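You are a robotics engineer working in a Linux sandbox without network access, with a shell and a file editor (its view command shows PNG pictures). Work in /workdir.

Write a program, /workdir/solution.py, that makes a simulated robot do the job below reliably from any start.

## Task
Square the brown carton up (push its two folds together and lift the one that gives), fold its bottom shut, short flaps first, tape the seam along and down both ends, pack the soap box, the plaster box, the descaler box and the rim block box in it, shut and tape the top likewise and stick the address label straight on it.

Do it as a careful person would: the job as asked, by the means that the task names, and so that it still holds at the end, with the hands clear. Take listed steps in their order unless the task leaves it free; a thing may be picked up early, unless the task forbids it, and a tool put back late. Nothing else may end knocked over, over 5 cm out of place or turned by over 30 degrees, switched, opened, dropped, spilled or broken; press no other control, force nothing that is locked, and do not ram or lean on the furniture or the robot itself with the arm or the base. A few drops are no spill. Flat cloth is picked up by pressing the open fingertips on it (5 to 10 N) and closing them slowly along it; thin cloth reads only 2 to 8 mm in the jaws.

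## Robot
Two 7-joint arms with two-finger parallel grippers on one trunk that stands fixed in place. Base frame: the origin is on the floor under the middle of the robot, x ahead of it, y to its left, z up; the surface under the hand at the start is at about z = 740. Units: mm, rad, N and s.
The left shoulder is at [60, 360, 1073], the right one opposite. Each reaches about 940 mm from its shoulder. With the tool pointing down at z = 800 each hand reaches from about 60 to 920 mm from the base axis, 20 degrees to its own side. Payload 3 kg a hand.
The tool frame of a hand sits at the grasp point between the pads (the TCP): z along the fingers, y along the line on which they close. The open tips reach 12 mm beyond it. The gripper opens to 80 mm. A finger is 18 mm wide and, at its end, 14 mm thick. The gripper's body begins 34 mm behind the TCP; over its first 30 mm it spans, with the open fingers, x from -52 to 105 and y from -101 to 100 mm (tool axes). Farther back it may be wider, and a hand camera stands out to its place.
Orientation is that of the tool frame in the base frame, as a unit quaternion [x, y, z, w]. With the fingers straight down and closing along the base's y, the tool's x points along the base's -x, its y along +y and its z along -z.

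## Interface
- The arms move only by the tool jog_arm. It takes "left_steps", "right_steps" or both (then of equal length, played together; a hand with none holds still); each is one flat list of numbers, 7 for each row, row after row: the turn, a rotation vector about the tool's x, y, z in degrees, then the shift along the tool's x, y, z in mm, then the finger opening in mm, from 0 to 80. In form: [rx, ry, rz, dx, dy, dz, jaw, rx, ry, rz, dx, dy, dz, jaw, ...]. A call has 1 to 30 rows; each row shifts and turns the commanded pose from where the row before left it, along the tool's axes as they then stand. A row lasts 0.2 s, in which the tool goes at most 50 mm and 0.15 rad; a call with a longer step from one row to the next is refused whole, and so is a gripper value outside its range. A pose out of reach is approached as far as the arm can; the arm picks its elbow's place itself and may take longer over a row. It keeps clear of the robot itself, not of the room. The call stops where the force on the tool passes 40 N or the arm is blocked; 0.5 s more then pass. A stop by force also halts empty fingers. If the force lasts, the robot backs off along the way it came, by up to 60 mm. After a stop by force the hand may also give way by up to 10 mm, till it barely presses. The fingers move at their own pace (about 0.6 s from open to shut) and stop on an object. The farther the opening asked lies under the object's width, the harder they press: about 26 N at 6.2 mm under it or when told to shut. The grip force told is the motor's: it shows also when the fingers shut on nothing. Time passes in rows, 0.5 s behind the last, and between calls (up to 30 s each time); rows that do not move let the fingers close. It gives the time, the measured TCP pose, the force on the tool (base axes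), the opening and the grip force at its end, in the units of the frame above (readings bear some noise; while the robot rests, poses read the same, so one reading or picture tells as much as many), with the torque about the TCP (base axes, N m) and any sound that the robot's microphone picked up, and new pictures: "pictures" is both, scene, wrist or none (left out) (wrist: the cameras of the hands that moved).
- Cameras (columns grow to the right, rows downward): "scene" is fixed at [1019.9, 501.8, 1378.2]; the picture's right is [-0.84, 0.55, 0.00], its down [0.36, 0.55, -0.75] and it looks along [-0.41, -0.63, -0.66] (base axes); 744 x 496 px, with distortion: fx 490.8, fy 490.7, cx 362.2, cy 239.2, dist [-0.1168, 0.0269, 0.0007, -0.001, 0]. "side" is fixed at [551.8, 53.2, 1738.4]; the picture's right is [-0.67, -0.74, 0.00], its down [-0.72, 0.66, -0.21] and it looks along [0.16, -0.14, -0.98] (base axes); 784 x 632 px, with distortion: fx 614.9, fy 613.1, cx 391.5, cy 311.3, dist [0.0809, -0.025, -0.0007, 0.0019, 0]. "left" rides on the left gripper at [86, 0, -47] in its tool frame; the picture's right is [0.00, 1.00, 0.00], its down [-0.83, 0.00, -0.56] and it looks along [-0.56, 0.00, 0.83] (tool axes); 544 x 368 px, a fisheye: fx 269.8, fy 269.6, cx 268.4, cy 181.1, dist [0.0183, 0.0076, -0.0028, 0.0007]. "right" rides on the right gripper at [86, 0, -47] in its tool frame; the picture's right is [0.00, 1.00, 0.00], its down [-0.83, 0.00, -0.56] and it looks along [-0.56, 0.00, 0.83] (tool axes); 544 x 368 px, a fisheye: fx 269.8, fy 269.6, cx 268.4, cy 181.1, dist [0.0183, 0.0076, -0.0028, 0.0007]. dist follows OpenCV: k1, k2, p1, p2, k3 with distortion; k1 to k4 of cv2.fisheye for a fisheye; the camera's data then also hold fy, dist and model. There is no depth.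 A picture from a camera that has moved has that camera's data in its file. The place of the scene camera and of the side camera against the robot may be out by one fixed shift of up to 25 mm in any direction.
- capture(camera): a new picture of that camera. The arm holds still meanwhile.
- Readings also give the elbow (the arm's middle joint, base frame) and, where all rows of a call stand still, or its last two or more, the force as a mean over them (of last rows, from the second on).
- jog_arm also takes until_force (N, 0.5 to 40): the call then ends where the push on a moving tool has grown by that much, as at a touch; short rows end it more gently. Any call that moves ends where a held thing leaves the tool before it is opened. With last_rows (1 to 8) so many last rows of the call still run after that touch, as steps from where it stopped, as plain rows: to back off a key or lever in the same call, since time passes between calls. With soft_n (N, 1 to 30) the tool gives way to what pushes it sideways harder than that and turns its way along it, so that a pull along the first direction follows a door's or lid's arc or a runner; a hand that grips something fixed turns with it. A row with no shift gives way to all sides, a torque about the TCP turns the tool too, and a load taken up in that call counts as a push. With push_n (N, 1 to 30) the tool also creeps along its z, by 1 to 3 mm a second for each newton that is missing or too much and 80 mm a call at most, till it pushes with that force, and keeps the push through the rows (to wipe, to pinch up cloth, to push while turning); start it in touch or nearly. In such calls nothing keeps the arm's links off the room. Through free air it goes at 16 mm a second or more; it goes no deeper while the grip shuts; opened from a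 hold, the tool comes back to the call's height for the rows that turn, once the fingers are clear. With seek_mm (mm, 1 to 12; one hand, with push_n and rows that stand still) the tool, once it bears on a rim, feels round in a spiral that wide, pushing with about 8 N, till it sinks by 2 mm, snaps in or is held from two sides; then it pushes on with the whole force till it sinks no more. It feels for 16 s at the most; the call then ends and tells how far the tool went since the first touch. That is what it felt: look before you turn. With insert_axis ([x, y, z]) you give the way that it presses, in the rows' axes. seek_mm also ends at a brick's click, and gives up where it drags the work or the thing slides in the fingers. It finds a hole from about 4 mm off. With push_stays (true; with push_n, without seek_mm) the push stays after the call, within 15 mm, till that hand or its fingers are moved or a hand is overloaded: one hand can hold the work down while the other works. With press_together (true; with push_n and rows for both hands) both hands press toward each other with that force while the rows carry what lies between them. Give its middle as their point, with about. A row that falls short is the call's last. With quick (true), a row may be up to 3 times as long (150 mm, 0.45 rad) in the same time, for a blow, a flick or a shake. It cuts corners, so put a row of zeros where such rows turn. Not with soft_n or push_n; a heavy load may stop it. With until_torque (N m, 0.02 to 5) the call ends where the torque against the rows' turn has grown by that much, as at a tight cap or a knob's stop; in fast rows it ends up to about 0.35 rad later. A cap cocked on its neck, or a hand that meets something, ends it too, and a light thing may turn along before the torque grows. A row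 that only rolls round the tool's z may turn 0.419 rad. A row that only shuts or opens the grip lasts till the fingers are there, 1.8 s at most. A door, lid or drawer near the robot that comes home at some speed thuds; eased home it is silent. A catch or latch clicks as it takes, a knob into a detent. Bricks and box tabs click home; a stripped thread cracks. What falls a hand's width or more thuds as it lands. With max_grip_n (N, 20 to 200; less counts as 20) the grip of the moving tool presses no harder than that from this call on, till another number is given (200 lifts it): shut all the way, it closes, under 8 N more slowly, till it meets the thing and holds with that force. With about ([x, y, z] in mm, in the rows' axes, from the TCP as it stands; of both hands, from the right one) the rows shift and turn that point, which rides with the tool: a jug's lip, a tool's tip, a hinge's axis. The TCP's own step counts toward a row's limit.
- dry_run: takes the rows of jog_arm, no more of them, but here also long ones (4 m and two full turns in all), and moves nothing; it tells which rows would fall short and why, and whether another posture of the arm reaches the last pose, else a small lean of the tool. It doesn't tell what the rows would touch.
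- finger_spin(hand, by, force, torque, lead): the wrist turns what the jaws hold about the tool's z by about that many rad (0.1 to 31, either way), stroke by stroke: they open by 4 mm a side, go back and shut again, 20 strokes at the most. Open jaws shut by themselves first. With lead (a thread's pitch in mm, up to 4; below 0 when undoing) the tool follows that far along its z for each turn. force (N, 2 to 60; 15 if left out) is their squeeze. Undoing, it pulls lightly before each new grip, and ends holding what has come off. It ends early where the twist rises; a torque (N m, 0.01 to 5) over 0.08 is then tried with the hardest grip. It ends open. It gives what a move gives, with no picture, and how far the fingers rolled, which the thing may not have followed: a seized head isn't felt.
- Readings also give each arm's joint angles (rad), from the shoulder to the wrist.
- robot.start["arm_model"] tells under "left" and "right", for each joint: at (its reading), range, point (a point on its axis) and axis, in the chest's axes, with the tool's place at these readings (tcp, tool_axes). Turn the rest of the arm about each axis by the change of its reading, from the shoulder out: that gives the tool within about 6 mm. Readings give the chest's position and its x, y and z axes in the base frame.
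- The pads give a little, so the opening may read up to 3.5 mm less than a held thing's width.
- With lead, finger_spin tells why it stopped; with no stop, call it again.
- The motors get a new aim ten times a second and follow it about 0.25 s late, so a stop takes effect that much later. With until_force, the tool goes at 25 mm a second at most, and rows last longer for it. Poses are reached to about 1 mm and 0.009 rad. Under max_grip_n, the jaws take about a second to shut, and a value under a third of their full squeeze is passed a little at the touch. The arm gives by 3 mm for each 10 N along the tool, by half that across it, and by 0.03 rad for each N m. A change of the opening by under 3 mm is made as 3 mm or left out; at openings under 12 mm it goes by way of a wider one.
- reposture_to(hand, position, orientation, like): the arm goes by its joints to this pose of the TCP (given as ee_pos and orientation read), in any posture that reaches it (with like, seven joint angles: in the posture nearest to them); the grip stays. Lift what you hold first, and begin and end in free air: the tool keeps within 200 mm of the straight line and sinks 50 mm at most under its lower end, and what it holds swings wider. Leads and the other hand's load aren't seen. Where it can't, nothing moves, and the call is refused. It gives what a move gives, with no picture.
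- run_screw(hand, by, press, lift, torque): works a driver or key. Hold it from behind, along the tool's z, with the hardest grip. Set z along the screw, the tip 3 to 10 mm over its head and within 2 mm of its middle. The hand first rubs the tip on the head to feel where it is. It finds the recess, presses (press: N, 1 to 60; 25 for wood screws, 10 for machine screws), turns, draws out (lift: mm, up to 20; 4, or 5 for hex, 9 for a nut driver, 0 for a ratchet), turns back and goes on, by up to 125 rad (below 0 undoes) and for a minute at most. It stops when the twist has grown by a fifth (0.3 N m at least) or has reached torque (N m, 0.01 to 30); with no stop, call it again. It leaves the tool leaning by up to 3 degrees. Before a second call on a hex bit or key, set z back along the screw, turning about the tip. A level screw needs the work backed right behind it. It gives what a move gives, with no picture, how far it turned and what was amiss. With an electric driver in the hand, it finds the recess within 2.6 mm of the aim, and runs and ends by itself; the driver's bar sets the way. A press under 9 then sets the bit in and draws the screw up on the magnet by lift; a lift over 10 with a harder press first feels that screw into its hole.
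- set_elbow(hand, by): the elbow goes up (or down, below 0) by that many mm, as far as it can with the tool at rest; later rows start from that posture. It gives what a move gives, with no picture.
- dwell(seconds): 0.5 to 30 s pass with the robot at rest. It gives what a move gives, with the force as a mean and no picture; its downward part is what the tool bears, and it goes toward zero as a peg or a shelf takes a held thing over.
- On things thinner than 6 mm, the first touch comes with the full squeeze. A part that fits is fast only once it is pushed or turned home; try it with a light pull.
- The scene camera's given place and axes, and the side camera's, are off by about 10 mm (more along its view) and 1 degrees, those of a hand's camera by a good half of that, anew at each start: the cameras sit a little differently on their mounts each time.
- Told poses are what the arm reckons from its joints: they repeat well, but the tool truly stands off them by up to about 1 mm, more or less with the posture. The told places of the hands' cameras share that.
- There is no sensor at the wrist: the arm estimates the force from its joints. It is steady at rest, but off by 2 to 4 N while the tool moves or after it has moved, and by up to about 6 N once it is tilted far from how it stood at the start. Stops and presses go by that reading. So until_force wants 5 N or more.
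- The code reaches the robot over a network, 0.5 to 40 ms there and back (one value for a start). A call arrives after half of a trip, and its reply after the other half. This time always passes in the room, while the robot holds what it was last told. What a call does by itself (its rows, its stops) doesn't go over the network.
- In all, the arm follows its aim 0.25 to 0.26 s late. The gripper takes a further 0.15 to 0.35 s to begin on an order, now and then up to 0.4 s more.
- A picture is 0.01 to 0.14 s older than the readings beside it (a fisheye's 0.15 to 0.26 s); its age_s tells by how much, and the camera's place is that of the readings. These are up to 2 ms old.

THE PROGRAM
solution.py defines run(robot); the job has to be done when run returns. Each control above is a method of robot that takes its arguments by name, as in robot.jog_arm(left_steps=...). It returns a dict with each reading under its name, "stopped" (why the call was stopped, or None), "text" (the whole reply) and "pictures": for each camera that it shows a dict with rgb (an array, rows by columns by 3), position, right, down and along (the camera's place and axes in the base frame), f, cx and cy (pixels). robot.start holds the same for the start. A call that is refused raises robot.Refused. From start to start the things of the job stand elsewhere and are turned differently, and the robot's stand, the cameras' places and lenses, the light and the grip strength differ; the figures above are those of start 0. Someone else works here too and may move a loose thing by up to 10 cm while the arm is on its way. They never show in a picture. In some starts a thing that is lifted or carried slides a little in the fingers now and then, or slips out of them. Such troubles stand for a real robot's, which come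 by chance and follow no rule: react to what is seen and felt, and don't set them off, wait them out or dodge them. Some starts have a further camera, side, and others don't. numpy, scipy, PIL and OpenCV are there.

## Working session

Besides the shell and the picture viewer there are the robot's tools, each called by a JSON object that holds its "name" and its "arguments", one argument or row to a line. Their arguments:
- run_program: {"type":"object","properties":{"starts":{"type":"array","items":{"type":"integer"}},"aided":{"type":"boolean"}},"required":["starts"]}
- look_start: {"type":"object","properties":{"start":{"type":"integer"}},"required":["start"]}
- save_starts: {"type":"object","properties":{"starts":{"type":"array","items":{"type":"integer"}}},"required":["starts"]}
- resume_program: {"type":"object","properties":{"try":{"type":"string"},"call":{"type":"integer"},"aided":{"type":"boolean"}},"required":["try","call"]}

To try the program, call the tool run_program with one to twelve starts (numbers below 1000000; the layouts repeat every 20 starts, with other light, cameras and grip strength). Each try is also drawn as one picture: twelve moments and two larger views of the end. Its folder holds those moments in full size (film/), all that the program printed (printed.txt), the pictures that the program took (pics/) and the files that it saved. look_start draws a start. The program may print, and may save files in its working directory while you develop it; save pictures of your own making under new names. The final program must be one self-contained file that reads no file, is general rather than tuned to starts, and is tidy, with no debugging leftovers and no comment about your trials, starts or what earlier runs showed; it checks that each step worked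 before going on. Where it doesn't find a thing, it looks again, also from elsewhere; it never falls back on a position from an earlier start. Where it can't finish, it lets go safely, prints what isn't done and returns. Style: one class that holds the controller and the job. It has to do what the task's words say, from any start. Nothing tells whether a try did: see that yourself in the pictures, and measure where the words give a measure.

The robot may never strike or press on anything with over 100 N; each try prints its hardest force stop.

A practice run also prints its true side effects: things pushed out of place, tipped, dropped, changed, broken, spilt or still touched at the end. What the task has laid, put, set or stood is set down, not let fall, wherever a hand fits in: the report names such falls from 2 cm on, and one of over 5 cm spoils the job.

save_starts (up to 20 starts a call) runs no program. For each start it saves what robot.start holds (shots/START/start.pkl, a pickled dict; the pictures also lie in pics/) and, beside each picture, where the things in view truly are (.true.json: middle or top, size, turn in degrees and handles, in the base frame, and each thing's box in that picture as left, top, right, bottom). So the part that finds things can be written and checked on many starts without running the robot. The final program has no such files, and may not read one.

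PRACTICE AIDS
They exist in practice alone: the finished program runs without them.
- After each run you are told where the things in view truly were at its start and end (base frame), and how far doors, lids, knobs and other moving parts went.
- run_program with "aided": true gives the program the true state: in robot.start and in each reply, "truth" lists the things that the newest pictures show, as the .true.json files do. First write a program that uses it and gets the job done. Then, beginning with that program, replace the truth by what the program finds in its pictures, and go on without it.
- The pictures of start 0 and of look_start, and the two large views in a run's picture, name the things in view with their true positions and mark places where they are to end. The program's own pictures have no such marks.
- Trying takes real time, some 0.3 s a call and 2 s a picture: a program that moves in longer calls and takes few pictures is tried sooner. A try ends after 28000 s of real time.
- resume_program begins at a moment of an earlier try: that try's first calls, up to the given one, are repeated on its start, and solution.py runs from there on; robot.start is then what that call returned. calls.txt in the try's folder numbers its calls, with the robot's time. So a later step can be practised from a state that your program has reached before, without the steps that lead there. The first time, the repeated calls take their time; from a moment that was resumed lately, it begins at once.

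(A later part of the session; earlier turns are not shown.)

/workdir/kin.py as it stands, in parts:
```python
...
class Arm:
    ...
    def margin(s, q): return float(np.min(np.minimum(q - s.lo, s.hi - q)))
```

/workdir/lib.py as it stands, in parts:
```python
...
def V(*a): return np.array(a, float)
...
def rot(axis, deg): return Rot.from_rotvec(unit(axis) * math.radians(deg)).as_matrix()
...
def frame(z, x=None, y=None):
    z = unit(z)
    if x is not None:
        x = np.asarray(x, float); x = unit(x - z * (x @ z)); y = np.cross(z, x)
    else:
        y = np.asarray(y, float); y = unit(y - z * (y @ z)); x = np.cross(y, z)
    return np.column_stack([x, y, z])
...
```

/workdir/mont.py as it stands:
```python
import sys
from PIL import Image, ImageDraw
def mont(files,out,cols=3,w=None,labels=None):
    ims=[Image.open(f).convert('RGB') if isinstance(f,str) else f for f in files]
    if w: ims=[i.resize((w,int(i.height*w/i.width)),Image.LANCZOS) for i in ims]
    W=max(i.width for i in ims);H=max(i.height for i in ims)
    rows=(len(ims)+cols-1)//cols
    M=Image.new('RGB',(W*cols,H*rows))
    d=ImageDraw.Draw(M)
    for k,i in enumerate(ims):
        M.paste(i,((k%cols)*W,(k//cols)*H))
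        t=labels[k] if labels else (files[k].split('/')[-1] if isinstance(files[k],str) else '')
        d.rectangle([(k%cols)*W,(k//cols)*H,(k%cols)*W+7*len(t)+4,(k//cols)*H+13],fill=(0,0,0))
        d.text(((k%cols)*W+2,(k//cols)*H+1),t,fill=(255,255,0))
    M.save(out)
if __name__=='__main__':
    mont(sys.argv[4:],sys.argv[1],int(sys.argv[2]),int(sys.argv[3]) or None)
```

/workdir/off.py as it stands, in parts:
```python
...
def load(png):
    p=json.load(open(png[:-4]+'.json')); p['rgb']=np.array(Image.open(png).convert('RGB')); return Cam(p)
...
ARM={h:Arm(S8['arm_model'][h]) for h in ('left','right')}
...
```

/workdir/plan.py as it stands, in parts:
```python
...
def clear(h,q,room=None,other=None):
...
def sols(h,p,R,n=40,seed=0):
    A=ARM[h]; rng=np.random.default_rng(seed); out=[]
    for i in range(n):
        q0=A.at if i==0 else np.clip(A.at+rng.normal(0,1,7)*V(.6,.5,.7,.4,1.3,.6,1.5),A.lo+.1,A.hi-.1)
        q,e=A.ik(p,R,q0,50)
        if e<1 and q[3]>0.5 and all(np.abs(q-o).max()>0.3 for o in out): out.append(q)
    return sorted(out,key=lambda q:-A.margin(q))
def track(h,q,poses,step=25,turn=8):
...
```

```bash
cd /workdir && cat sq.py fl.py gunlib.py
```

```text
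sn=lambda a:math.sin(math.radians(a)); cs=lambda a:math.cos(math.radians(a))
up=lambda a,z:(a[0]+z*Z,)+tuple(a[1:])
def ang(b):
    T=b.tr(); c=T['carton']; a=180-T['back wall']['now'] if 'back wall' in T else T['left wall']['now']
    log(f"      th={a:.1f} tilt {c['tilt']} at {c['centre']} yaw {c['yaw']}"); return a
def drag(b,goal):
    for i in range(3):
        b.snap('scene'); k=b.tr()['carton']; u=rot(Z,k['yaw'])@X; c=V(*k['centre'][:2],740)
        d=goal-c; dy=-90-k['yaw']
        if np.linalg.norm(d)<12: return
        m=c+85*u; R=rot(Z,-dy)@DOWN; m2=goal-85*Y
        b.go(right=[(m+Z*80,R,80),(m+Z*32,R,80)],left=(V(560,150,1000),DOWN,50)); b.go(right=(m+Z*21.5,R,80),step=3)
        b.go(right=(m+(m2-m)*1.3+Z*21.5,rot(Z,dy*1.3)@R,80),step=12,turn=2,tag='drag')
        b.go(right=up(b.cmd['right'],80)); ang(b)
def square(b,goal,psi,JW=50):
    k=b.tr()['carton']; u=rot(Z,k['yaw'])@X; c=V(*k['centre'][:2],740); w=np.cross(Z,u); B=c+120*u+3.5*Z
    def hand(sg,P,t,e=-9):
        R=rot(w,sg*t)@frame(-Z,x=sg*u); return (P-R@V(e,0,12),R,JW)
    L=lambda be,t,d: hand(-1,B+(-cs(be)*u+sn(be)*Z)*(240-d),t)
    def Rr(be,t,d=0,e=6):
        r=cs(be)*u+sn(be)*Z; m=sn(be)*u-cs(be)*Z; no=cs(t)*u-sn(t)*Z; f=-sn(t)*u-cs(t)*Z
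        P=B+r*(170-d)+no*min(3,be/8)+e*f
        if be>30: P=P+m*max(0,3.5-(P-B)@m)
        return hand(1,P,t)
    L0=lambda d: up(L(0,5,d),-1)
    b.go(left=[up(L0(-9),70),L0(-9)],right=[up(Rr(1.9,-5,-9),70),Rr(1.9,-5,-9)],step=40)
    b.go(left=L0(11),right=Rr(1.9,-5,11),step=5)
    b.go(left=[L0(11),L0(11),L0(10),L0(3)],right=[Rr(6,-4,11),Rr(12,2,11),Rr(22,10,9),Rr(36,15,2)],step=8); a=ang(b)
    if a<20: raise Abort()
    for bl,br,t in ((12,42,17),(25,48,19),(38,54,22),(52,58,28),(64,62,35)):
        b.go(left=L(bl,min(45,7+bl*.8),1),right=Rr(br,t,1,8),step=10,tag=f'{bl} {br}'); ang(b)
    W=((64,45,32,55),(64,28,27,68),(64,12,22,80),(64,4,20,90))
    b.go(left=[L(bl,tl,0) for bl,br,t,tl in W],right=[Rr(br,t,1,6 if br>5 else 4) for bl,br,t,tl in W],step=12,tag='lower'); ang(b)
    mid=B+85*u+155*Z
    cl=lambda d,dz=0: hand(-1,mid-u*(88.5-d)+dz*Z,90,0)
    def plate(d,dz=0):
        R=frame(-u,x=-w); return (mid+u*(88.5-d+12)+dz*Z,R,80)
    cot=lambda a:cs(a)/sn(a)
    b.go(left=[cl(-103,35),cl(-164*cot(63))],step=10,tag='slide'); ang(b)
    b.go(right=[hand(1,B+188*u+25*Z,25),hand(1,B+192*u+110*Z,50),plate(-8,35),plate(101*cot(63)-5)],step=15); ang(b)
    for W in ((70,),(80,90)):
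        b.go(left=[cl(-164*cot(a)) for a in W],right=[plate(101*cot(a)-3) for a in W],step=10,tag='up'); ang(b)
    b.go(left=cl(5),right=plate(5),step=3,tag='clamp'); ang(b)
    def carry(M,Q,roll=0):
        p,R,j=cl(5); R=Q@R; p=M+Q@(p-mid); tip=p+R@V(0,0,12); R=rot(Z,roll)@R
        q,S,i=plate(5)
        return (tip-R@V(0,0,12)-Q@u*9*sn(abs(roll)),R,j),(M+Q@(q-mid),Q@S,i)
    dy=-90-k['yaw']-psi; roll=min(psi,14); goal=goal+135.5*Z+rot(Z,-psi)@X*35
    W=[carry(mid+30*Z,np.eye(3))]+[carry(mid+30*Z+(goal+62*Z-mid-30*Z)*f,rot(Z,(dy+roll)*f)@rot(-u,90*f)) for f in np.linspace(0,1,7)[1:]]
    b.go(left=[a[0] for a in W],right=[a[1] for a in W],step=15,turn=6,tag='flip'); ang(b)
    W=[carry(goal+(62-52*f)*Z,rot(Z,dy+roll*(1-f))@rot(-u,90),roll*f) for f in (.33,.66,1)]
    Q=rot(Z,dy); v=Q@u
    b.go(left=[a[0] for a in W],right=[a[1] for a in W],step=10,tag='yaw',pictures='scene'); ang(b)
    W=carry(goal,Q@rot(-u,90),roll)
    b.go(left=W[0],right=W[1],step=4,tag='down'); ang(b); b.angles()
    b.go(left=(W[0][0]-v*15,),right=(W[1][0]+v*15,),step=5,tag='open',pictures='scene'); ang(b); b.angles()
    b.go(left=(W[0][0]-v*30+Z*150,),right=(W[1][0]+v*30+Z*150,),tag='away'); b.snap('side'); ang(b); b.angles()
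    return True
def cframe(b):
    T=b.tr()
    a=rot(Z,T['carton']['yaw'])@X
    if a[0]<0: a=-a
    if 'back wall' in T: c=(V(*T['carton']['centre'])+V(*T['back wall']['centre']))/2
    else: c=V(*T['inside']['centre'])
    c[2]=740; return c,a,np.cross(Z,a)
def short_flaps(b,c,a,n,rim,top=134,skip=False):
    def H(sg,x,z):
        R=rot(n,-12)@frame(-Z,x=-sg*n); j=80 if sg<0 else 66
        return (c+a*sg*(120-x)+Z*(rim-4+z)+sg*(j/2+14)*(rot(n,-12)@a)-R@V(26,0,12),R,j)
    def arc(ph): 
        return (46*sn(ph)-3.5*cs(ph),50*cs(ph)+3.5*sn(ph)) if ph<=90 else (46*sn(ph),(46*sn(ph)-14)*cs(ph)/sn(ph)+3.5/sn(ph)-(ph-90)*.08)
    if not skip: b.go(left=[up(b.cmd['left'],0),H(-1,-20,110)],right=[up(b.cmd['right'],0),H(1,-14,100)],tag='over')
    b.go(left=H(-1,-20,55),right=H(1,-14,55),step=20); b.angles()
    for ph in ((10,30,60,90),(110,120),(top,)):
        b.go(left=[H(-1,*arc(p)) for p in ph],right=[H(1,*arc(p)) for p in ph],step=8,tag=f'ph{ph}'); b.angles()
    b.snap('scene')
    b.go(left=[H(-1,*arc(90)),H(-1,20,45),H(-1,-10,110)],right=[H(1,*arc(90)),H(1,20,45),H(1,0,100)],step=12,tag='out',pictures='scene'); b.angles()
def long_flaps(b,c,a,n,rim,second=False):
    def H(sg,x,z,t,off=0,ov=0,j=80,e=9):
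        R=rot(a,-sg*t)@frame(-Z,x=n); return (c+off*a+n*sg*(85-x)+Z*(rim+z)-R@V(e*sg,0,12-ov),R,j)
    pol=lambda ph,r,d=0:(r*sn(ph)-3.5*cs(ph),r*cs(ph)+3.5*sn(ph)-d)
    F=lambda sg,ph,d:H(sg,*pol(ph,85,d),np.interp(ph,(15,80),(90,58)),-145,16)
    RA=rot(a,30)@frame(-Z,x=n)
    A=lambda y,z:(c+n*y+Z*(rim+z)-RA@V(-9,0,12),RA,80)
    if not second:
        b.go(left=[H(1,-70,170,30,-125),H(1,-60,125,80,-125)],tag='left out')
        b.go(right=[(c-n*40+Z*(rim+190),rot(a,15)@frame(-Z,x=-a),80),A(5,170)],tag='roll')
        b.go(right=[A(5,130),A(-3,60)],step=25,tag='A over'); b.angles()
        b.go(right=A(-6,-8),step=6,tag='A down',pictures='scene'); b.angles()
    b.snap('side'); c,a,n=cframe(b)
    b.go(left=[F(1,0,-15)],step=20); b.go(left=[F(1,0,-2)],step=5); b.go(left=F(1,0,4),step=2,tag='B on')
    b.go(left=[F(1,p,4) for p in (10,20,30,40,45)],step=4,tag='B45'); b.angles()
    p=b.cmd['right'][0]; zz=rot(a,30)@Z
    b.go(right=[(p+zz*30,RA,80),(p+zz*120,RA,80),H(-1,-30,130,70,-100),F(-1,0,-25)],step=15,tag='A out'); b.angles()
    for W in ((55,65),(75,82)):
        b.go(left=[F(1,p,4) for p in W],step=6,tag=f'B{W}'); b.angles()
    b.go(left=[F(1,p,0) for p in (70,55,40)]+[up(F(1,30,0),50),H(1,-40,130,70,-145)],step=12,tag='out'); b.angles()
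    b.go(right=[F(-1,0,-2)],step=5); b.go(right=F(-1,0,4),step=2,tag='R on')
    b.go(right=[F(-1,p,4) for p in (10,20,30,40,45)],step=4,tag='R45'); b.angles()
    for W in ((55,65),(75,82)):
        b.go(right=[F(-1,p,4) for p in W],step=6,tag=f'R{W}'); b.angles()
    b.go(right=[F(-1,p,0) for p in (70,55,40)]+[up(F(-1,30,0),60)],step=12,tag='out',pictures='scene'); b.angles()
def hold_flaps(b,c,a,n,rim,x=-70):
    RH=rot(n,-30)@frame(-Z,x=-a); H=lambda z,j:(c+a*x+Z*(rim+z)-RH@V(9,0,12),RH,j)
    b.go(left=[H(140,80),H(82,80)],tag='over')
    b.go(left=[H(85*cs(p)+3.5*sn(p)-3,float(np.clip(2*(80-85*sn(p)+3.5*cs(p)),24,80))) for p in range(30,91,5)]+[H(-2,24)],step=6,tag='hold',pictures='scene'); b.angles()
def gun_true(b):
    """gun frame (origin at roller) from truth"""
    t=b.tr().get('red tape gun')
    if not t: return None
    return t
def gun_frame(s, alpha, up=Z):
    a=math.radians(alpha); gx=-math.cos(a)*s-math.sin(a)*up; gy=-math.sin(a)*s+math.cos(a)*up
    return np.column_stack([gx,gy,np.cross(gx,gy)])
def gun_in_tool(b,h='right'):
    t=b.tr().get('red tape gun')
    if not t: log('     no gun'); return
    p,R=b.pose(h); c=R.T@(np.array(t['centre'])-p); k=R.T@(np.array(t['handles'][0])-p)
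    log('     gun in tool: centre',np.round(c),'handle',np.round(k),'yaw',t['yaw'],'tilt',t['tilt'])
    return c,k
GR=rot(Y,-1); TP=V(-182,33.5,-3)
TR=GR.T@frame(-Z,x=-X)
def gtool(r,al,s):
    G=gun_frame(s,al); return (r+G@TP,G@TR,0)
```

```bash
cd /workdir && cat cam.py kin.py plan.py off.py
```

```text
class Cam:
    def __init__(s, p):
        s.p = p; s.o = np.array(p['position'], float)
        M = np.column_stack([p['right'], p['down'], p['along']]); u, _, vt = np.linalg.svd(M); s.R = u @ vt
        s.K = np.array([[p['f'], 0, p['cx']], [0, p.get('fy', p['f']), p['cy']], [0, 0, 1.]])
        s.d = np.array(p.get('dist', [0] * 5), float); s.fish = p.get('model') == 'fisheye'; s.rgb = p.get('rgb')
    def project(s, P):
        P = np.asarray(P, float); c = (P.reshape(-1, 3) - s.o) @ s.R
        if s.fish:
            r = np.hypot(c[:, 0], c[:, 1]) + 1e-9; t = np.arctan2(r, c[:, 2]); k = s.d
            xy = c[:, :2] * (t * (1 + k[0] * t**2 + k[1] * t**4 + k[2] * t**6 + k[3] * t**8) / r)[:, None]
            xy[t > 1.5] = 99
        else:
            x, y = (c[:, :2] / np.maximum(c[:, 2:], 1e-6)).T; r2 = x * x + y * y; k = s.d
            g = 1 + k[0] * r2 + k[1] * r2**2 + k[4] * r2**3
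            xy = np.column_stack([x * g + 2 * k[2] * x * y + k[3] * (r2 + 2 * x * x), y * g + k[2] * (r2 + 2 * y * y) + 2 * k[3] * x * y])
            xy[r2 > 2.0] = 99
        return (xy * [s.K[0, 0], s.K[1, 1]] + s.K[:2, 2]).reshape(P.shape[:-1] + (2,))
    def ray(s, uv):
        uv = np.asarray(uv, float); a = uv.reshape(-1, 1, 2)
        n = (cv2.fisheye.undistortPoints(a, s.K, s.d[:4]) if s.fish else cv2.undistortPoints(a, s.K, s.d)).reshape(-1, 2)
        d = np.column_stack([n, np.ones(len(n))]) @ s.R.T
        return (d / np.linalg.norm(d, axis=1, keepdims=True)).reshape(uv.shape[:-1] + (3,))
    def at_z(s, uv, z):
        d = s.ray(uv); return s.o + d * ((z - s.o[2]) / d[..., 2:])
    def ortho(s, o, u, v, nu, nv, res):
        g = np.asarray(o, float) + (np.arange(nu)[None, :, None] * res) * u + (np.arange(nv)[:, None, None] * res) * v
        m = s.project(g).astype(np.float32)
        return cv2.remap(s.rgb, m[..., 0], m[..., 1], cv2.INTER_LINEAR)
SHOULDER = {'left': V(60, 360, 1073), 'right': V(60, -360, 1073)}
class Arm:
    def __init__(s, m, chest=V(0, 0, 1073)):
        s.at = np.array(m['at']); s.lo, s.hi = np.array(m['range']).T
        s.pt = np.array(m['point']) + chest; s.ax = np.array([unit(a) for a in m['axis']])
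        s.tcp = np.array(m['tcp']) + chest
        u, _, vt = np.linalg.svd(np.array(m['tool_axes']).T); s.R0 = u @ vt
        s.K = np.array([np.cross(np.eye(3), a) for a in s.ax]); s.K2 = s.K @ s.K
    def fk(s, q):
        d = np.asarray(q) - s.at
        Rs = np.eye(3) + np.sin(d)[:, None, None] * s.K + (1 - np.cos(d))[:, None, None] * s.K2
        R = np.eye(3); t = np.zeros(3); P = np.empty((7, 3)); A = np.empty((7, 3))
        for i in range(7):
            P[i] = R @ s.pt[i] + t; A[i] = R @ s.ax[i]
            R = R @ Rs[i]; t = P[i] - R @ s.pt[i]
        return R @ s.tcp + t, R @ s.R0, P, A
    def ik(s, p, R, q, it=60, rest=None, gain=0.1, margin=0.03):
        q = np.array(q, float)
        for k in range(it):
            c, S, P, A = s.fk(q)
            e = np.r_[(p - c) / 300, cv2.Rodrigues(R @ S.T)[0].ravel()]
            J = np.vstack([np.cross(A, c - P).T / 300, A.T])
            n = np.linalg.norm(e)
            if n < 1e-4 and (rest is None or k > 25): break
            if n > 0.3: e *= 0.3 / n
            Ji = J.T @ np.linalg.inv(J @ J.T + 1e-3 * np.eye(6))
            dq = Ji @ e
            if rest is not None and k <= 20:
                nv = np.linalg.svd(J)[2][-1]; dq += nv * (nv @ (gain * rest(q)))
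            q = np.clip(q + dq, s.lo + margin, s.hi - margin)
        c, S, P, A = s.fk(q)
        return q, np.linalg.norm(p - c) + 300 * np.linalg.norm(cv2.Rodrigues(R @ S.T)[0])
    def margin(s, q): return float(np.min(np.minimum(q - s.lo, s.hi - q)))
from off import *
exec(open('/workdir/gunlib.py').read())
def spheres(h,q,jaw=40):
    p,R,P,A=ARM[h].fk(q); side=A[5]*(1 if h=='right' else -1); W=P[4]
    f=A[4]*np.sign(A[4]@(P[3]-W)); S=[]
    for t in (0,.33,.66): S.append((P[1]+t*(P[2]-P[1]),62,'upper'))
    for k in (-35,35): S.append((P[3]+k*A[3],60,'elbow'))
    for d in (384,320,250): S.append((W+f*d,58,'fore'))
    for d,o,r in ((190,45,40),(140,75,32),(90,85,32),(45,80,40),(0,65,52)): S.append((W+f*d+side*o,r,'strip'))
    S.append((W,55,'wrist'))
    for z in (-245,-205,-165,-135): S.append((p+R@V(0,0,z),48,'l7'))
    S.append((p+R@V(42,0,-200)*0+(W+P[6]-R[:,2]*107)/2,50,'l6'))
    for y in (-75,-38,0,38,75):
        S.append((p+R@V(0,y,-58),24,'hand')); S.append((p+R@V(0,y,-78),28,'hand'))
    S.append((p+R@V(86,0,-50),19,'cam')); S.append((p+R@V(55,0,-85),12,'cam')); S.append((p+R@V(-38,0,-60),18,'box'))
    return S
def box(c,size,yaw=0): return (np.array(c,float),rot(Z,yaw),np.array(size)/2)
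ROOM={'table':box((930,-200,720),(746,1400,40)),'boxes':box((710,110,757),(240,280,34)),'feeder':box((910,90,777),(200,200,76)),'card':box((1130,-250,900),(230,420,320))}
def clear(h,q,room=None,other=None):
    S=spheres(h,q); best=(999,'')
    for n,(c,R,hs) in (ROOM if room is None else room).items():
        for p,r,nm in S:
            d=np.abs(R.T@(p-c))-hs; d=np.linalg.norm(np.maximum(d,0))+min(d.max(),0)-r
            if d<best[0]: best=(round(float(d)),nm+'-'+n)
    if other is not None:
        for p2,r2,n2 in other:
            for p,r,nm in S:
                d=np.linalg.norm(p-p2)-r-r2
                if d<best[0]: best=(round(float(d)),nm+'-o'+n2)
    return best
def sols(h,p,R,n=40,seed=0):
    A=ARM[h]; rng=np.random.default_rng(seed); out=[]
    for i in range(n):
        q0=A.at if i==0 else np.clip(A.at+rng.normal(0,1,7)*V(.6,.5,.7,.4,1.3,.6,1.5),A.lo+.1,A.hi-.1)
        q,e=A.ik(p,R,q0,50)
        if e<1 and q[3]>0.5 and all(np.abs(q-o).max()>0.3 for o in out): out.append(q)
    return sorted(out,key=lambda q:-A.margin(q))
def track(h,q,poses,step=25,turn=8):
    A=ARM[h]; Q=[]; worst=0; c,S=A.fk(q)[:2]
    for w in poses:
        p,R=w[:2]; rv=Rot.from_matrix(S.T@R).as_rotvec(); n=max(1,int(np.ceil(max(np.linalg.norm(p-c)/step,np.degrees(np.linalg.norm(rv))/turn))))
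        for k in range(1,n+1):
            q,e=A.ik(c+(p-c)*k/n,S@Rot.from_rotvec(rv*k/n).as_matrix(),q,15); worst=max(worst,e)
        c,S=p,R; Q.append(q)
    return np.array(Q),worst
import json, glob, sys
from PIL import Image, ImageDraw
from mont import mont
for f in ('lib.py','cam.py','kin.py'): exec(open('/workdir/'+f).read())
np.set_printoptions(precision=2, suppress=True, linewidth=160)
def load(png):
    p=json.load(open(png[:-4]+'.json')); p['rgb']=np.array(Image.open(png).convert('RGB')); return Cam(p)
S8=pickle.load(open('/workdir/shots/8/start.pkl','rb'))
ARM={h:Arm(S8['arm_model'][h]) for h in ('left','right')}
def grid(c,z,x0,x1,y0,y1,res=0.5,step=20):
    """top view, +x up, +y left"""
    im=Image.fromarray(c.ortho(V(x1,y1,z),-Y,-X,int((y1-y0)/res),int((x1-x0)/res),res)); d=ImageDraw.Draw(im,'RGBA')
    for x in range(int(math.ceil(x0/step)*step),int(x1),step):
        d.line([(0,(x1-x)/res),(im.width,(x1-x)/res)],fill=(255,255,255,60)); d.text((0,(x1-x)/res),str(x),fill=(255,255,0))
    for y in range(int(math.ceil(y0/step)*step),int(y1),step):
        d.line([((y1-y)/res,0),((y1-y)/res,im.height)],fill=(255,255,255,60)); d.text(((y1-y)/res,14),str(y),fill=(255,255,0))
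    return im
```

```bash
cd /workdir && cat runs/042_start8/solution.py | sed -n '/^def main/,$p' | cut -c1-250; echo ------; cat runs/043_start8/solution.py | sed -n '/^def main/,$p' | cut -c1-250;  echo ------; cat runs/044_start8/solution.py | sed -n '/^def main/,$p' | cut -c1-250; echo -----; cat runs/038_start8/solution.py | sed -n '/^def main/,$p' | cut -c1-250;  echo -----; cat runs/039_start8/solution.py | sed -n '/^def main/,$p' | cut -c1-250; cat last.sh crop.py
```

```text
def main(robot):
    b = Bot(robot); rim=186; c=b.mem['c']; a=b.mem['a']; n=np.cross(Z,a)
    T=lambda x,z,al,y=0: gtool(c+a*x+n*y+Z*(rim+3.5+z),al,-a)
    def st(tag,*W,step=4,pic=None):
        b.go(right=[T(*w) for w in W],step=step,turn=3,tag=tag); gun_in_tool(b)
        if pic: b.snap(pic)
    b.go(left=up(b.cmd['left'],-3),step=2,tag='more')
    st('near',(145,-50,100))
    st('touch',(127,-50,100),step=2)
    st('up',(127,-25,100),(127,-3,100))
    st('corner',(128,8,97),(126,16,93),(120,19,90),(110,18,86)); b.angles()
    st('press',(106,8,82),step=2,pic='side'); b.angles()
    st('top',(70,5,80))
    st('top',(30,5,80))
    st('top',(-5,5,80),pic='scene'); b.angles(); b.snap('left')
    RL=rot(a,-45)@frame(-Z,x=n); L=lambda z,x=10,y=48:(c+a*x+n*y+Z*(rim+3.5+z)-RL@V(9,0,12),RL,80)
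    p,R,j=*b.cmd['left'],24
    b.go(left=[(p+Z*25,R,j)],step=5,tag='left up',pictures='scene'); b.angles()
    b.go(left=[(p+Z*60-a*40+n*30,R,j),(c-a*110+n*170+Z*(rim+90),rot(a,-30)@frame(-Z,x=n-a),80),L(50,10,80),L(8)],tag='hop')
    b.go(left=L(-6),step=3,tag='hold2',pictures='scene'); b.angles()
    st('top',(-50,5,70))
    st('top',(-90,6,55))
    st('top',(-116,7,44),pic='scene'); b.angles()
    st('corner',(-124,7,42),(-130,2,42),(-131,-6,42),step=3)
    st('down',(-130,-30,42)); st('down',(-130,-55,42),pic='scene'); b.angles(); b.snap('side')
RESUME = b'\x80\x04\x95G\x02\x00\x00\x00\x00\x00\x00(}\x94(\x8c\x04left\x94\x8c\x16numpy._core.multiarray\x94\x8c\x0c_reconstruct\x94\x93\x94\x8c\x05numpy\x94\x8c\x07ndarray\x94\x93\x94K\x00\x85\x94C\x01b\x94\x87\x94R\x94(K\x01K\x03\x85\x94h\x05\x8c\
------
def main(robot):
    b = Bot(robot); rim=186; c=b.mem['c']; a=b.mem['a']; n=np.cross(Z,a)
    T=lambda x,z,al,y=0: gtool(c+a*x+n*y+Z*(rim+3.5+z),al,-a)
    def st(tag,*W,step=4,pic=None,**k):
        b.go(right=[T(*w) for w in W],step=step,turn=3,tag=tag,**k); gun_in_tool(b)
        if pic: b.snap(pic)
    st('out',(-130,12,42),(-150,12,42),pic='scene')
    st('low',(-152,-8,42))
    st('touch',(-125,-8,42),step=2,until_force=5,pic='scene')
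    x=(b.pose('right')[0]-T(0,-8,42)[0])@a; log('x',x)
    b.cmd['right']=(b.cmd['right'][0],T(0,0,42)[1])
    for z in range(-18,-80,-10): st(f'z{z}',(x+1,z,42))
    b.snap('scene'); b.angles()
    st('off',(x-15,-78,42)); st('off',(x-50,-60,42),pic='scene'); b.angles()
    st('off',(x-50,60,60),step=20,pic='scene'); b.angles()
RESUME = b'\x80\x04\x95i\x02\x00\x00\x00\x00\x00\x00(}\x94(\x8c\x04left\x94\x8c\x16numpy._core.multiarray\x94\x8c\x0c_reconstruct\x94\x93\x94\x8c\x05numpy\x94\x8c\x07ndarray\x94\x93\x94K\x00\x85\x94C\x01b\x94\x87\x94R\x94(K\x01K\x03\x85\x94h\x05\x8c\
------
def main(robot):
    b = Bot(robot); rim=186; c=b.mem['c']; a=b.mem['a']; n=np.cross(Z,a)
    T=lambda x,z,al,y=0: gtool(c+a*x+n*y+Z*(rim+3.5+z),al,-a)
    def st(tag,*W,step=4,pic=None,**k):
        b.go(right=[T(*w) for w in W],step=step,turn=3,tag=tag,**k)
        if pic: b.snap(pic)
    for al,x in ((48,-124),(54,-126),(60,-129),(66,-131),(72,-133)): st(f'al{al}',(x,-42,al))
    gun_in_tool(b); b.snap('scene')
    for x,z in ((-145,-42),(-160,-42),(-180,-42),(-200,-42),(-220,-42),(-240,-42),(-260,-42)): st(f'x{x}',(x,z,72),step=8)
    b.snap('scene')
    st('off',(-200,100,80,-200),step=30)
    b.go(left=up(b.cmd['left'],80))
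    p,R=look_pose(c-a*260+n*60+Z*(rim+30),c-a*120+Z*(rim-40),-a)
    b.go(left=[(c-a*150+n*100+Z*(rim+120),rot(n,-30)@frame(-Z,x=n-a),80),(p,R,80)],pictures='wrist')
    b.snap('side')
RESUME = b'\x80\x04\x95\x8b\x02\x00\x00\x00\x00\x00\x00(}\x94(\x8c\x04left\x94\x8c\x16numpy._core.multiarray\x94\x8c\x0c_reconstruct\x94\x93\x94\x8c\x05numpy\x94\x8c\x07ndarray\x94\x93\x94K\x00\x85\x94C\x01b\x94\x87\x94R\x94(K\x01K\x03\x85\x94h\x05\x
-----
def main(robot):
    b = Bot(robot); rim=186
    c=V(703,-184.5,740); a=V(0.94551858,-0.32556815,0); n=np.cross(Z,a)
    long_flaps(b,c,a,n,rim,True)
    b.snap('side'); c,a,n=cframe(b); log(c,a); b.mem.update(c=c,a=a)
    RH=rot(n,-30)@frame(-Z,x=-a); hold=lambda x,z,j=60:(c+a*x+Z*(rim+3.5+z)-RH@V(9,0,12),RH,j)
    G0=rot(Z,9); g=V(695,-619,769)+G0@V(48,0,-3); R=frame(-Z,x=-G0[:,0])
    b.verbose=True
    b.go(right=[(V(680,-450,1080),frame(-Z,x=-X-Y*.3),50),(g+120*Z,R,50)],tag='to gun')
    b.go(left=[hold(-70,130,76),hold(-70,65,76)],tag='over'); b.angles()
    b.go(left=[hold(-70,30,60),hold(-70,0,50),hold(-70,-5,50)],step=6,tag='hold',pictures='scene'); b.angles()
    b.go(right=[(g+50*Z,R,44)]); b.go(right=(g,R,44),step=15)
    b.go(right=[(None,None,0)]*5,tag='grip')
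    b.go(right=(g+150*Z,R,0),step=10,tag='lift',pictures='scene'); gun_in_tool(b)
    T=lambda x,z,al,y=0: gtool(c+a*x+n*y+Z*(rim+3.5+z),al,-a)
    b.go(right=[(V(700,-520,1050),R,0),T(100,90,80,-130),T(140,60,90)],step=25,turn=5,tag='hang',pictures='scene'); gun_in_tool(b)
    b.snap('left'); b.snap('side'); b.angles()
RESUME = b'\x80\x04\x95\xd1\x01\x00\x00\x00\x00\x00\x00(}\x94(\x8c\x04left\x94\x8c\x16numpy._core.multiarray\x94\x8c\x0c_reconstruct\x94\x93\x94\x8c\x05numpy\x94\x8c\x07ndarray\x94\x93\x94K\x00\x85\x94C\x01b\x94\x87\x94R\x94(K\x01K\x03\x85\x94h\x05\x
-----
def main(robot):
    b = Bot(robot); rim=186; c=b.mem['c']; a=b.mem['a']; n=np.cross(Z,a)
    hold_flaps(b,c,a,n,rim)
    b.snap('side'); c,a,n=cframe(b); log(c,a); b.mem.update(c=c,a=a)
    G0=rot(Z,9); g=V(695,-619,769)+G0@V(48,0,-3); R=frame(-Z,x=-G0[:,0])
    b.go(right=[(g+50*Z,R,44)]); b.go(right=(g,R,44),step=15)
    b.go(right=[(None,None,0)]*5,tag='grip')
    b.go(right=(g+150*Z,R,0),step=10,tag='lift',pictures='scene'); gun_in_tool(b)
    T=lambda x,z,al,y=0: gtool(c+a*x+n*y+Z*(rim+3.5+z),al,-a)
    b.verbose=True
    b.go(right=[(V(700,-520,1050),R,0),T(100,90,80,-130),T(150,60,90),T(150,-50,100)],step=25,turn=5,tag='hang',pictures='scene'); gun_in_tool(b)
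    b.verbose=False
    b.go(right=T(125,-50,100),step=2,until_force=6,tag='touch',pictures='scene'); gun_in_tool(b); b.angles()
    x=(b.pose('right')[0]-T(0,-50,100)[0])@a; log('x',x); b.snap('side')
RESUME = b'\x80\x04\x95G\x02\x00\x00\x00\x00\x00\x00(}\x94(\x8c\x04left\x94\x8c\x16numpy._core.multiarray\x94\x8c\x0c_reconstruct\x94\x93\x94\x8c\x05numpy\x94\x8c\x07ndarray\x94\x93\x94K\x00\x85\x94C\x01b\x94\x87\x94R\x94(K\x01K\x03\x85\x94h\x05\x8c\
#!/bin/bash
# last.sh [pattern] [cols] [width]
cd /workdir; R=$(ls -d runs/* | tail -1); echo $R $(date +%T); cut -c1-400 $R/log.txt; tail -5 $R/printed.txt
if [ -n "$1" ]; then python3 mont.py v/a.png ${2:-3} ${3:-500} $(ls $R/pics/*.png | grep -v /000_ | grep -E "$1"); fi
import sys,glob
from PIL import Image
R=sorted(glob.glob('/workdir/runs/*'))[-1]; box=tuple(map(int,sys.argv[2].split(','))); k=float(sys.argv[3]); cols=int(sys.argv[4]) if len(sys.argv)>4 else 4
F=[f for f in sorted(glob.glob(R+'/pics/*'+sys.argv[1]+'.png')) if '/000_' not in f]
if len(sys.argv)>5: F=F[-int(sys.argv[5]):]
I=[Image.open(f).crop(box) for f in F]; w,h=int(I[0].width*k),int(I[0].height*k)
o=Image.new('RGB',(w*min(cols,len(I)),h*((len(I)+cols-1)//cols)))
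for i,m in enumerate(I): o.paste(m.resize((w,h),Image.BICUBIC),(i%cols*w,i//cols*h))
o.save('/workdir/v/a.png'); print([f[-13:] for f in F])
```

View /workdir/start0/pics/000_scene.png

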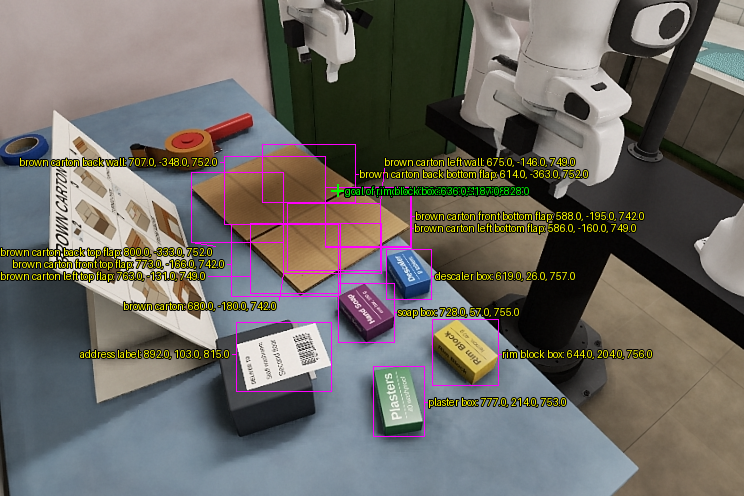

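View /workdir/start0/pics/000_side.png

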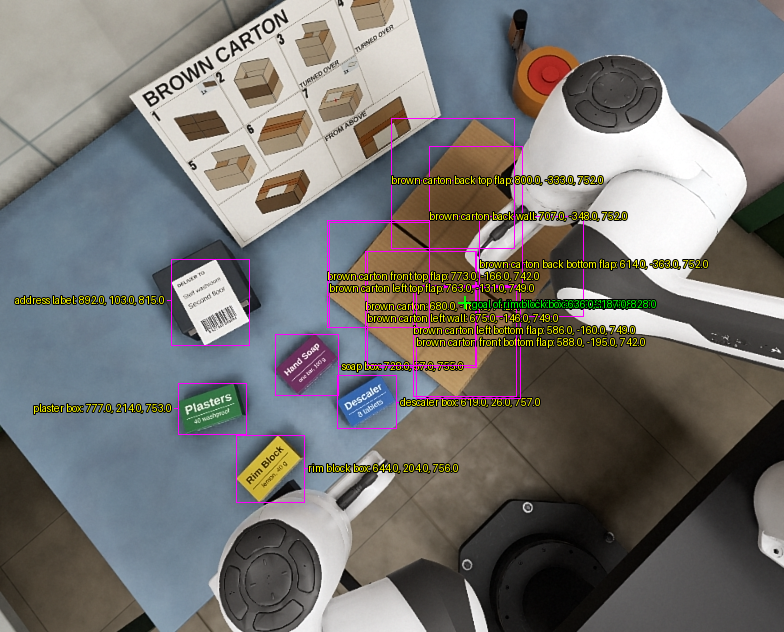

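```bash
cd /workdir && cat > p2.py <<'E'
from plan import *
def hands(M,Q,tl,tr,d=5,jaw=50):
    # Q columns a,n,z of the clamp frame; camera toward -a
    out=[]
    for sg,t in ((1,tl),(-1,tr)):
        a,n,z=Q.T; zt=-sg*n*math.cos(math.radians(t))+a*math.sin(math.radians(t)); R=frame(zt,x=-a)
        out.append((M+sg*n*(88.5-d)-R@V(0,0,12),R,jaw))
    return out
def ev(W,q0=None):
    for i,h in enumerate(('left','right')):
        P=[w[i] for w in W]; S=sols(h,*P[0][:2],n=12)
        best=None
        for q in S[:6]:
            Q,e=track(h,q,P); m=min(ARM[h].margin(x) for x in Q); cl=min(clear(h,x) for x in Q)
            r=(e<1,cl[0]>0,m,e,cl,Q)
            if best is None or r[:3]>best[:3]: best=r
        if best is None: print(h,'none'); continue
        print(h,'m%.2f e%.0f'%best[2:4],best[4],'q4 %.2f'%best[5][:,3].min(),best[5][0],best[5][-1])
if __name__=='__main__':
    for tl in (20,35):
        c=V(706,-170,740); Q0=rot(Z,-18); M0=c+Q0@V(-50,0,148); M1=V(650,-170,740+173.5)
        W=[hands(M0,Q0,tl,0)]+[hands(M0+(M1-M0)*f+30*Z,rot(Z,-18*(1-f))@rot(Y,90*f),tl,0) for f in (0,.33,.66,1)]+[hands(M1,rot(Y,90),tl,0)]
        print('2a',tl); ev(W)
    for tl,tr,psi in ((20,20,0),(20,20,19),(10,10,10)):
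        M0=V(610,-170,740+145); Q1=rot(Z,-psi); M1=V(680,-150,740)+Q1@V(22,0,88)
        W=[hands(M0,np.eye(3),tl,tr)]+[hands(M0+(M1-M0)*f+45*Z,rot(Z,-psi*f)@rot(Y,90*f),tl,tr) for f in (0,.33,.66,1)]+[hands(M1,Q1@rot(Y,90),tl,tr)]
        print('2b',tl,psi); ev(W)
E
python3 p2.py; python3 - <<'E'
import json,glob
for s in range(9):
    T={}
    for f in glob.glob(f'/workdir/shots/{s}/pics/*.true.json'):
        d=json.load(open(f)); d=d if isinstance(d,list) else d.get('things',d)
        for t in d: T[t['name']]=t
    print(s,' '.join(f"{n.split()[0][:4]}({t['centre'][0]:.0f},{t['centre'][1]:.0f},{t.get('yaw',0):.0f})" for n,t in sorted(T.items()) if ('box' in n and 'goal' not in n) or 'label' in n or 'gun' in n or n=='brown carton' or 'feeder' in n))
print(T['address label'], T['soap box'])
E
```

```text
2a 20
left m0.83 e0 (11, 'hand-boxes') q4 1.56 [ 0.36  0.9   0.01  1.56  1.89  1.32 -0.93] [0.46 0.68 0.01 1.7  1.65 1.   0.82]
right m0.88 e0 (45, 'hand-table') q4 1.84 [-0.46  0.63  0.32  2.12  1.61  1.35 -1.17] [-0.42  0.73  0.25  1.84  1.28  1.56  0.61]
2a 35
left m0.84 e0 (11, 'hand-boxes') q4 1.70 [ 0.03  0.88  0.48  1.7   1.98  0.95 -1.21] [0.22 0.67 0.37 1.7  1.17 0.66 1.11]
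right m0.88 e0 (45, 'hand-table') q4 1.84 [-0.46  0.63  0.32  2.12  1.61  1.35 -1.17] [-0.42  0.73  0.25  1.84  1.28  1.56  0.61]
2b 20 0
left m0.62 e0 (10, 'hand-boxes') q4 1.44 [ 0.12  0.73  0.41  1.96  2.24  1.04 -1.37] [0.16 0.99 0.33 1.44 1.38 0.88 0.82]
right m0.78 e0 (42, 'hand-table') q4 1.65 [-0.49  0.59  0.3   2.2   1.62  1.38 -1.22] [-0.25  0.85  0.2   1.65  1.16  1.26  0.7 ]
2b 20 19
left m0.41 e0 (10, 'hand-boxes') q4 0.81 [ 0.12  0.73  0.41  1.96  2.24  1.04 -1.37] [0.26 1.32 0.19 0.81 1.09 1.32 1.07]
right m0.78 e0 (42, 'hand-table') q4 1.99 [-0.49  0.59  0.3   2.2   1.62  1.38 -1.22] [-0.33  0.68  0.29  1.99  1.52  0.99  0.53]
2b 10 10
left m0.56 e0 (1, 'hand-feeder') q4 1.13 [ 0.4   0.72  0.07  1.9   2.12  1.24 -1.16] [ 0.33  1.17 -0.    1.13  1.55  1.34  0.85]
right m0.90 e0 (42, 'hand-table') q4 1.80 [-0.14  0.63 -0.08  2.08  1.56  1.62 -1.14] [-0.06  0.82 -0.07  1.8   1.56  1.43  0.54]
0 addr(892,103,-102) brow(680,-180,-81) desc(619,26,-101) plas(777,214,-114) rim(644,204,-86) soap(728,57,-89)
1 addr(916,106,-103) brow(718,-209,-72) desc(682,33,-87) labe(942,100,-103) plas(777,166,-106) rim(655,186,-81) soap(816,4,-110)
2 addr(855,139,-94) brow(685,-168,-74) desc(665,27,-92) plas(769,169,-94) rim(687,199,-78) soap(763,38,-92)
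3 addr(895,99,-88) brow(738,-201,-91) desc(666,27,-90) labe(921,100,-88) plas(767,138,-103) rim(640,200,-115) soap(785,3,-68)
4 addr(895,44,-108) brow(705,-167,-78) desc(621,26,-116) labe(920,36,-108) plas(792,183,-109) rim(675,163,-75) soap(725,38,-60)
5 addr(883,73,-61) desc(644,52,-124) plas(757,210,-95) rim(666,182,-79) soap(765,46,-81)
6 addr(897,140,-66) brow(759,-212,-95) desc(613,24,-91) labe(921,150,-66) plas(789,116,-88) rim(670,204,-65) soap(704,48,-94)
7 addr(912,109,-54) brow(737,-208,-106) desc(669,31,-85) plas(790,188,-75) rim(675,164,-102) soap(791,51,-98)
8 addr(895,70,-90) brow(760,-165,-90) desc(675,40,-92) labe(921,70,-90) plas(770,165,-94) rim(675,165,-85) soap(770,40,-87)
{'name': 'address label', 'centre': [895.0, 70.0, 815.0], 'size': [76.0, 114.0, 0.0], 'yaw': -90.0, 'tilt': 0, 'foot_top_z': [814.0, 816.0], 'box': [180, 271, 232, 309]} {'name': 'soap box', 'centre': [770.0, 40.0, 755.0], 'size': [85.0, 54.0, 30.0], 'yaw': -87.0, 'tilt': 0, 'foot_top_z': [740.0, 770.0], 'box': [153, 195, 214, 235]}
```

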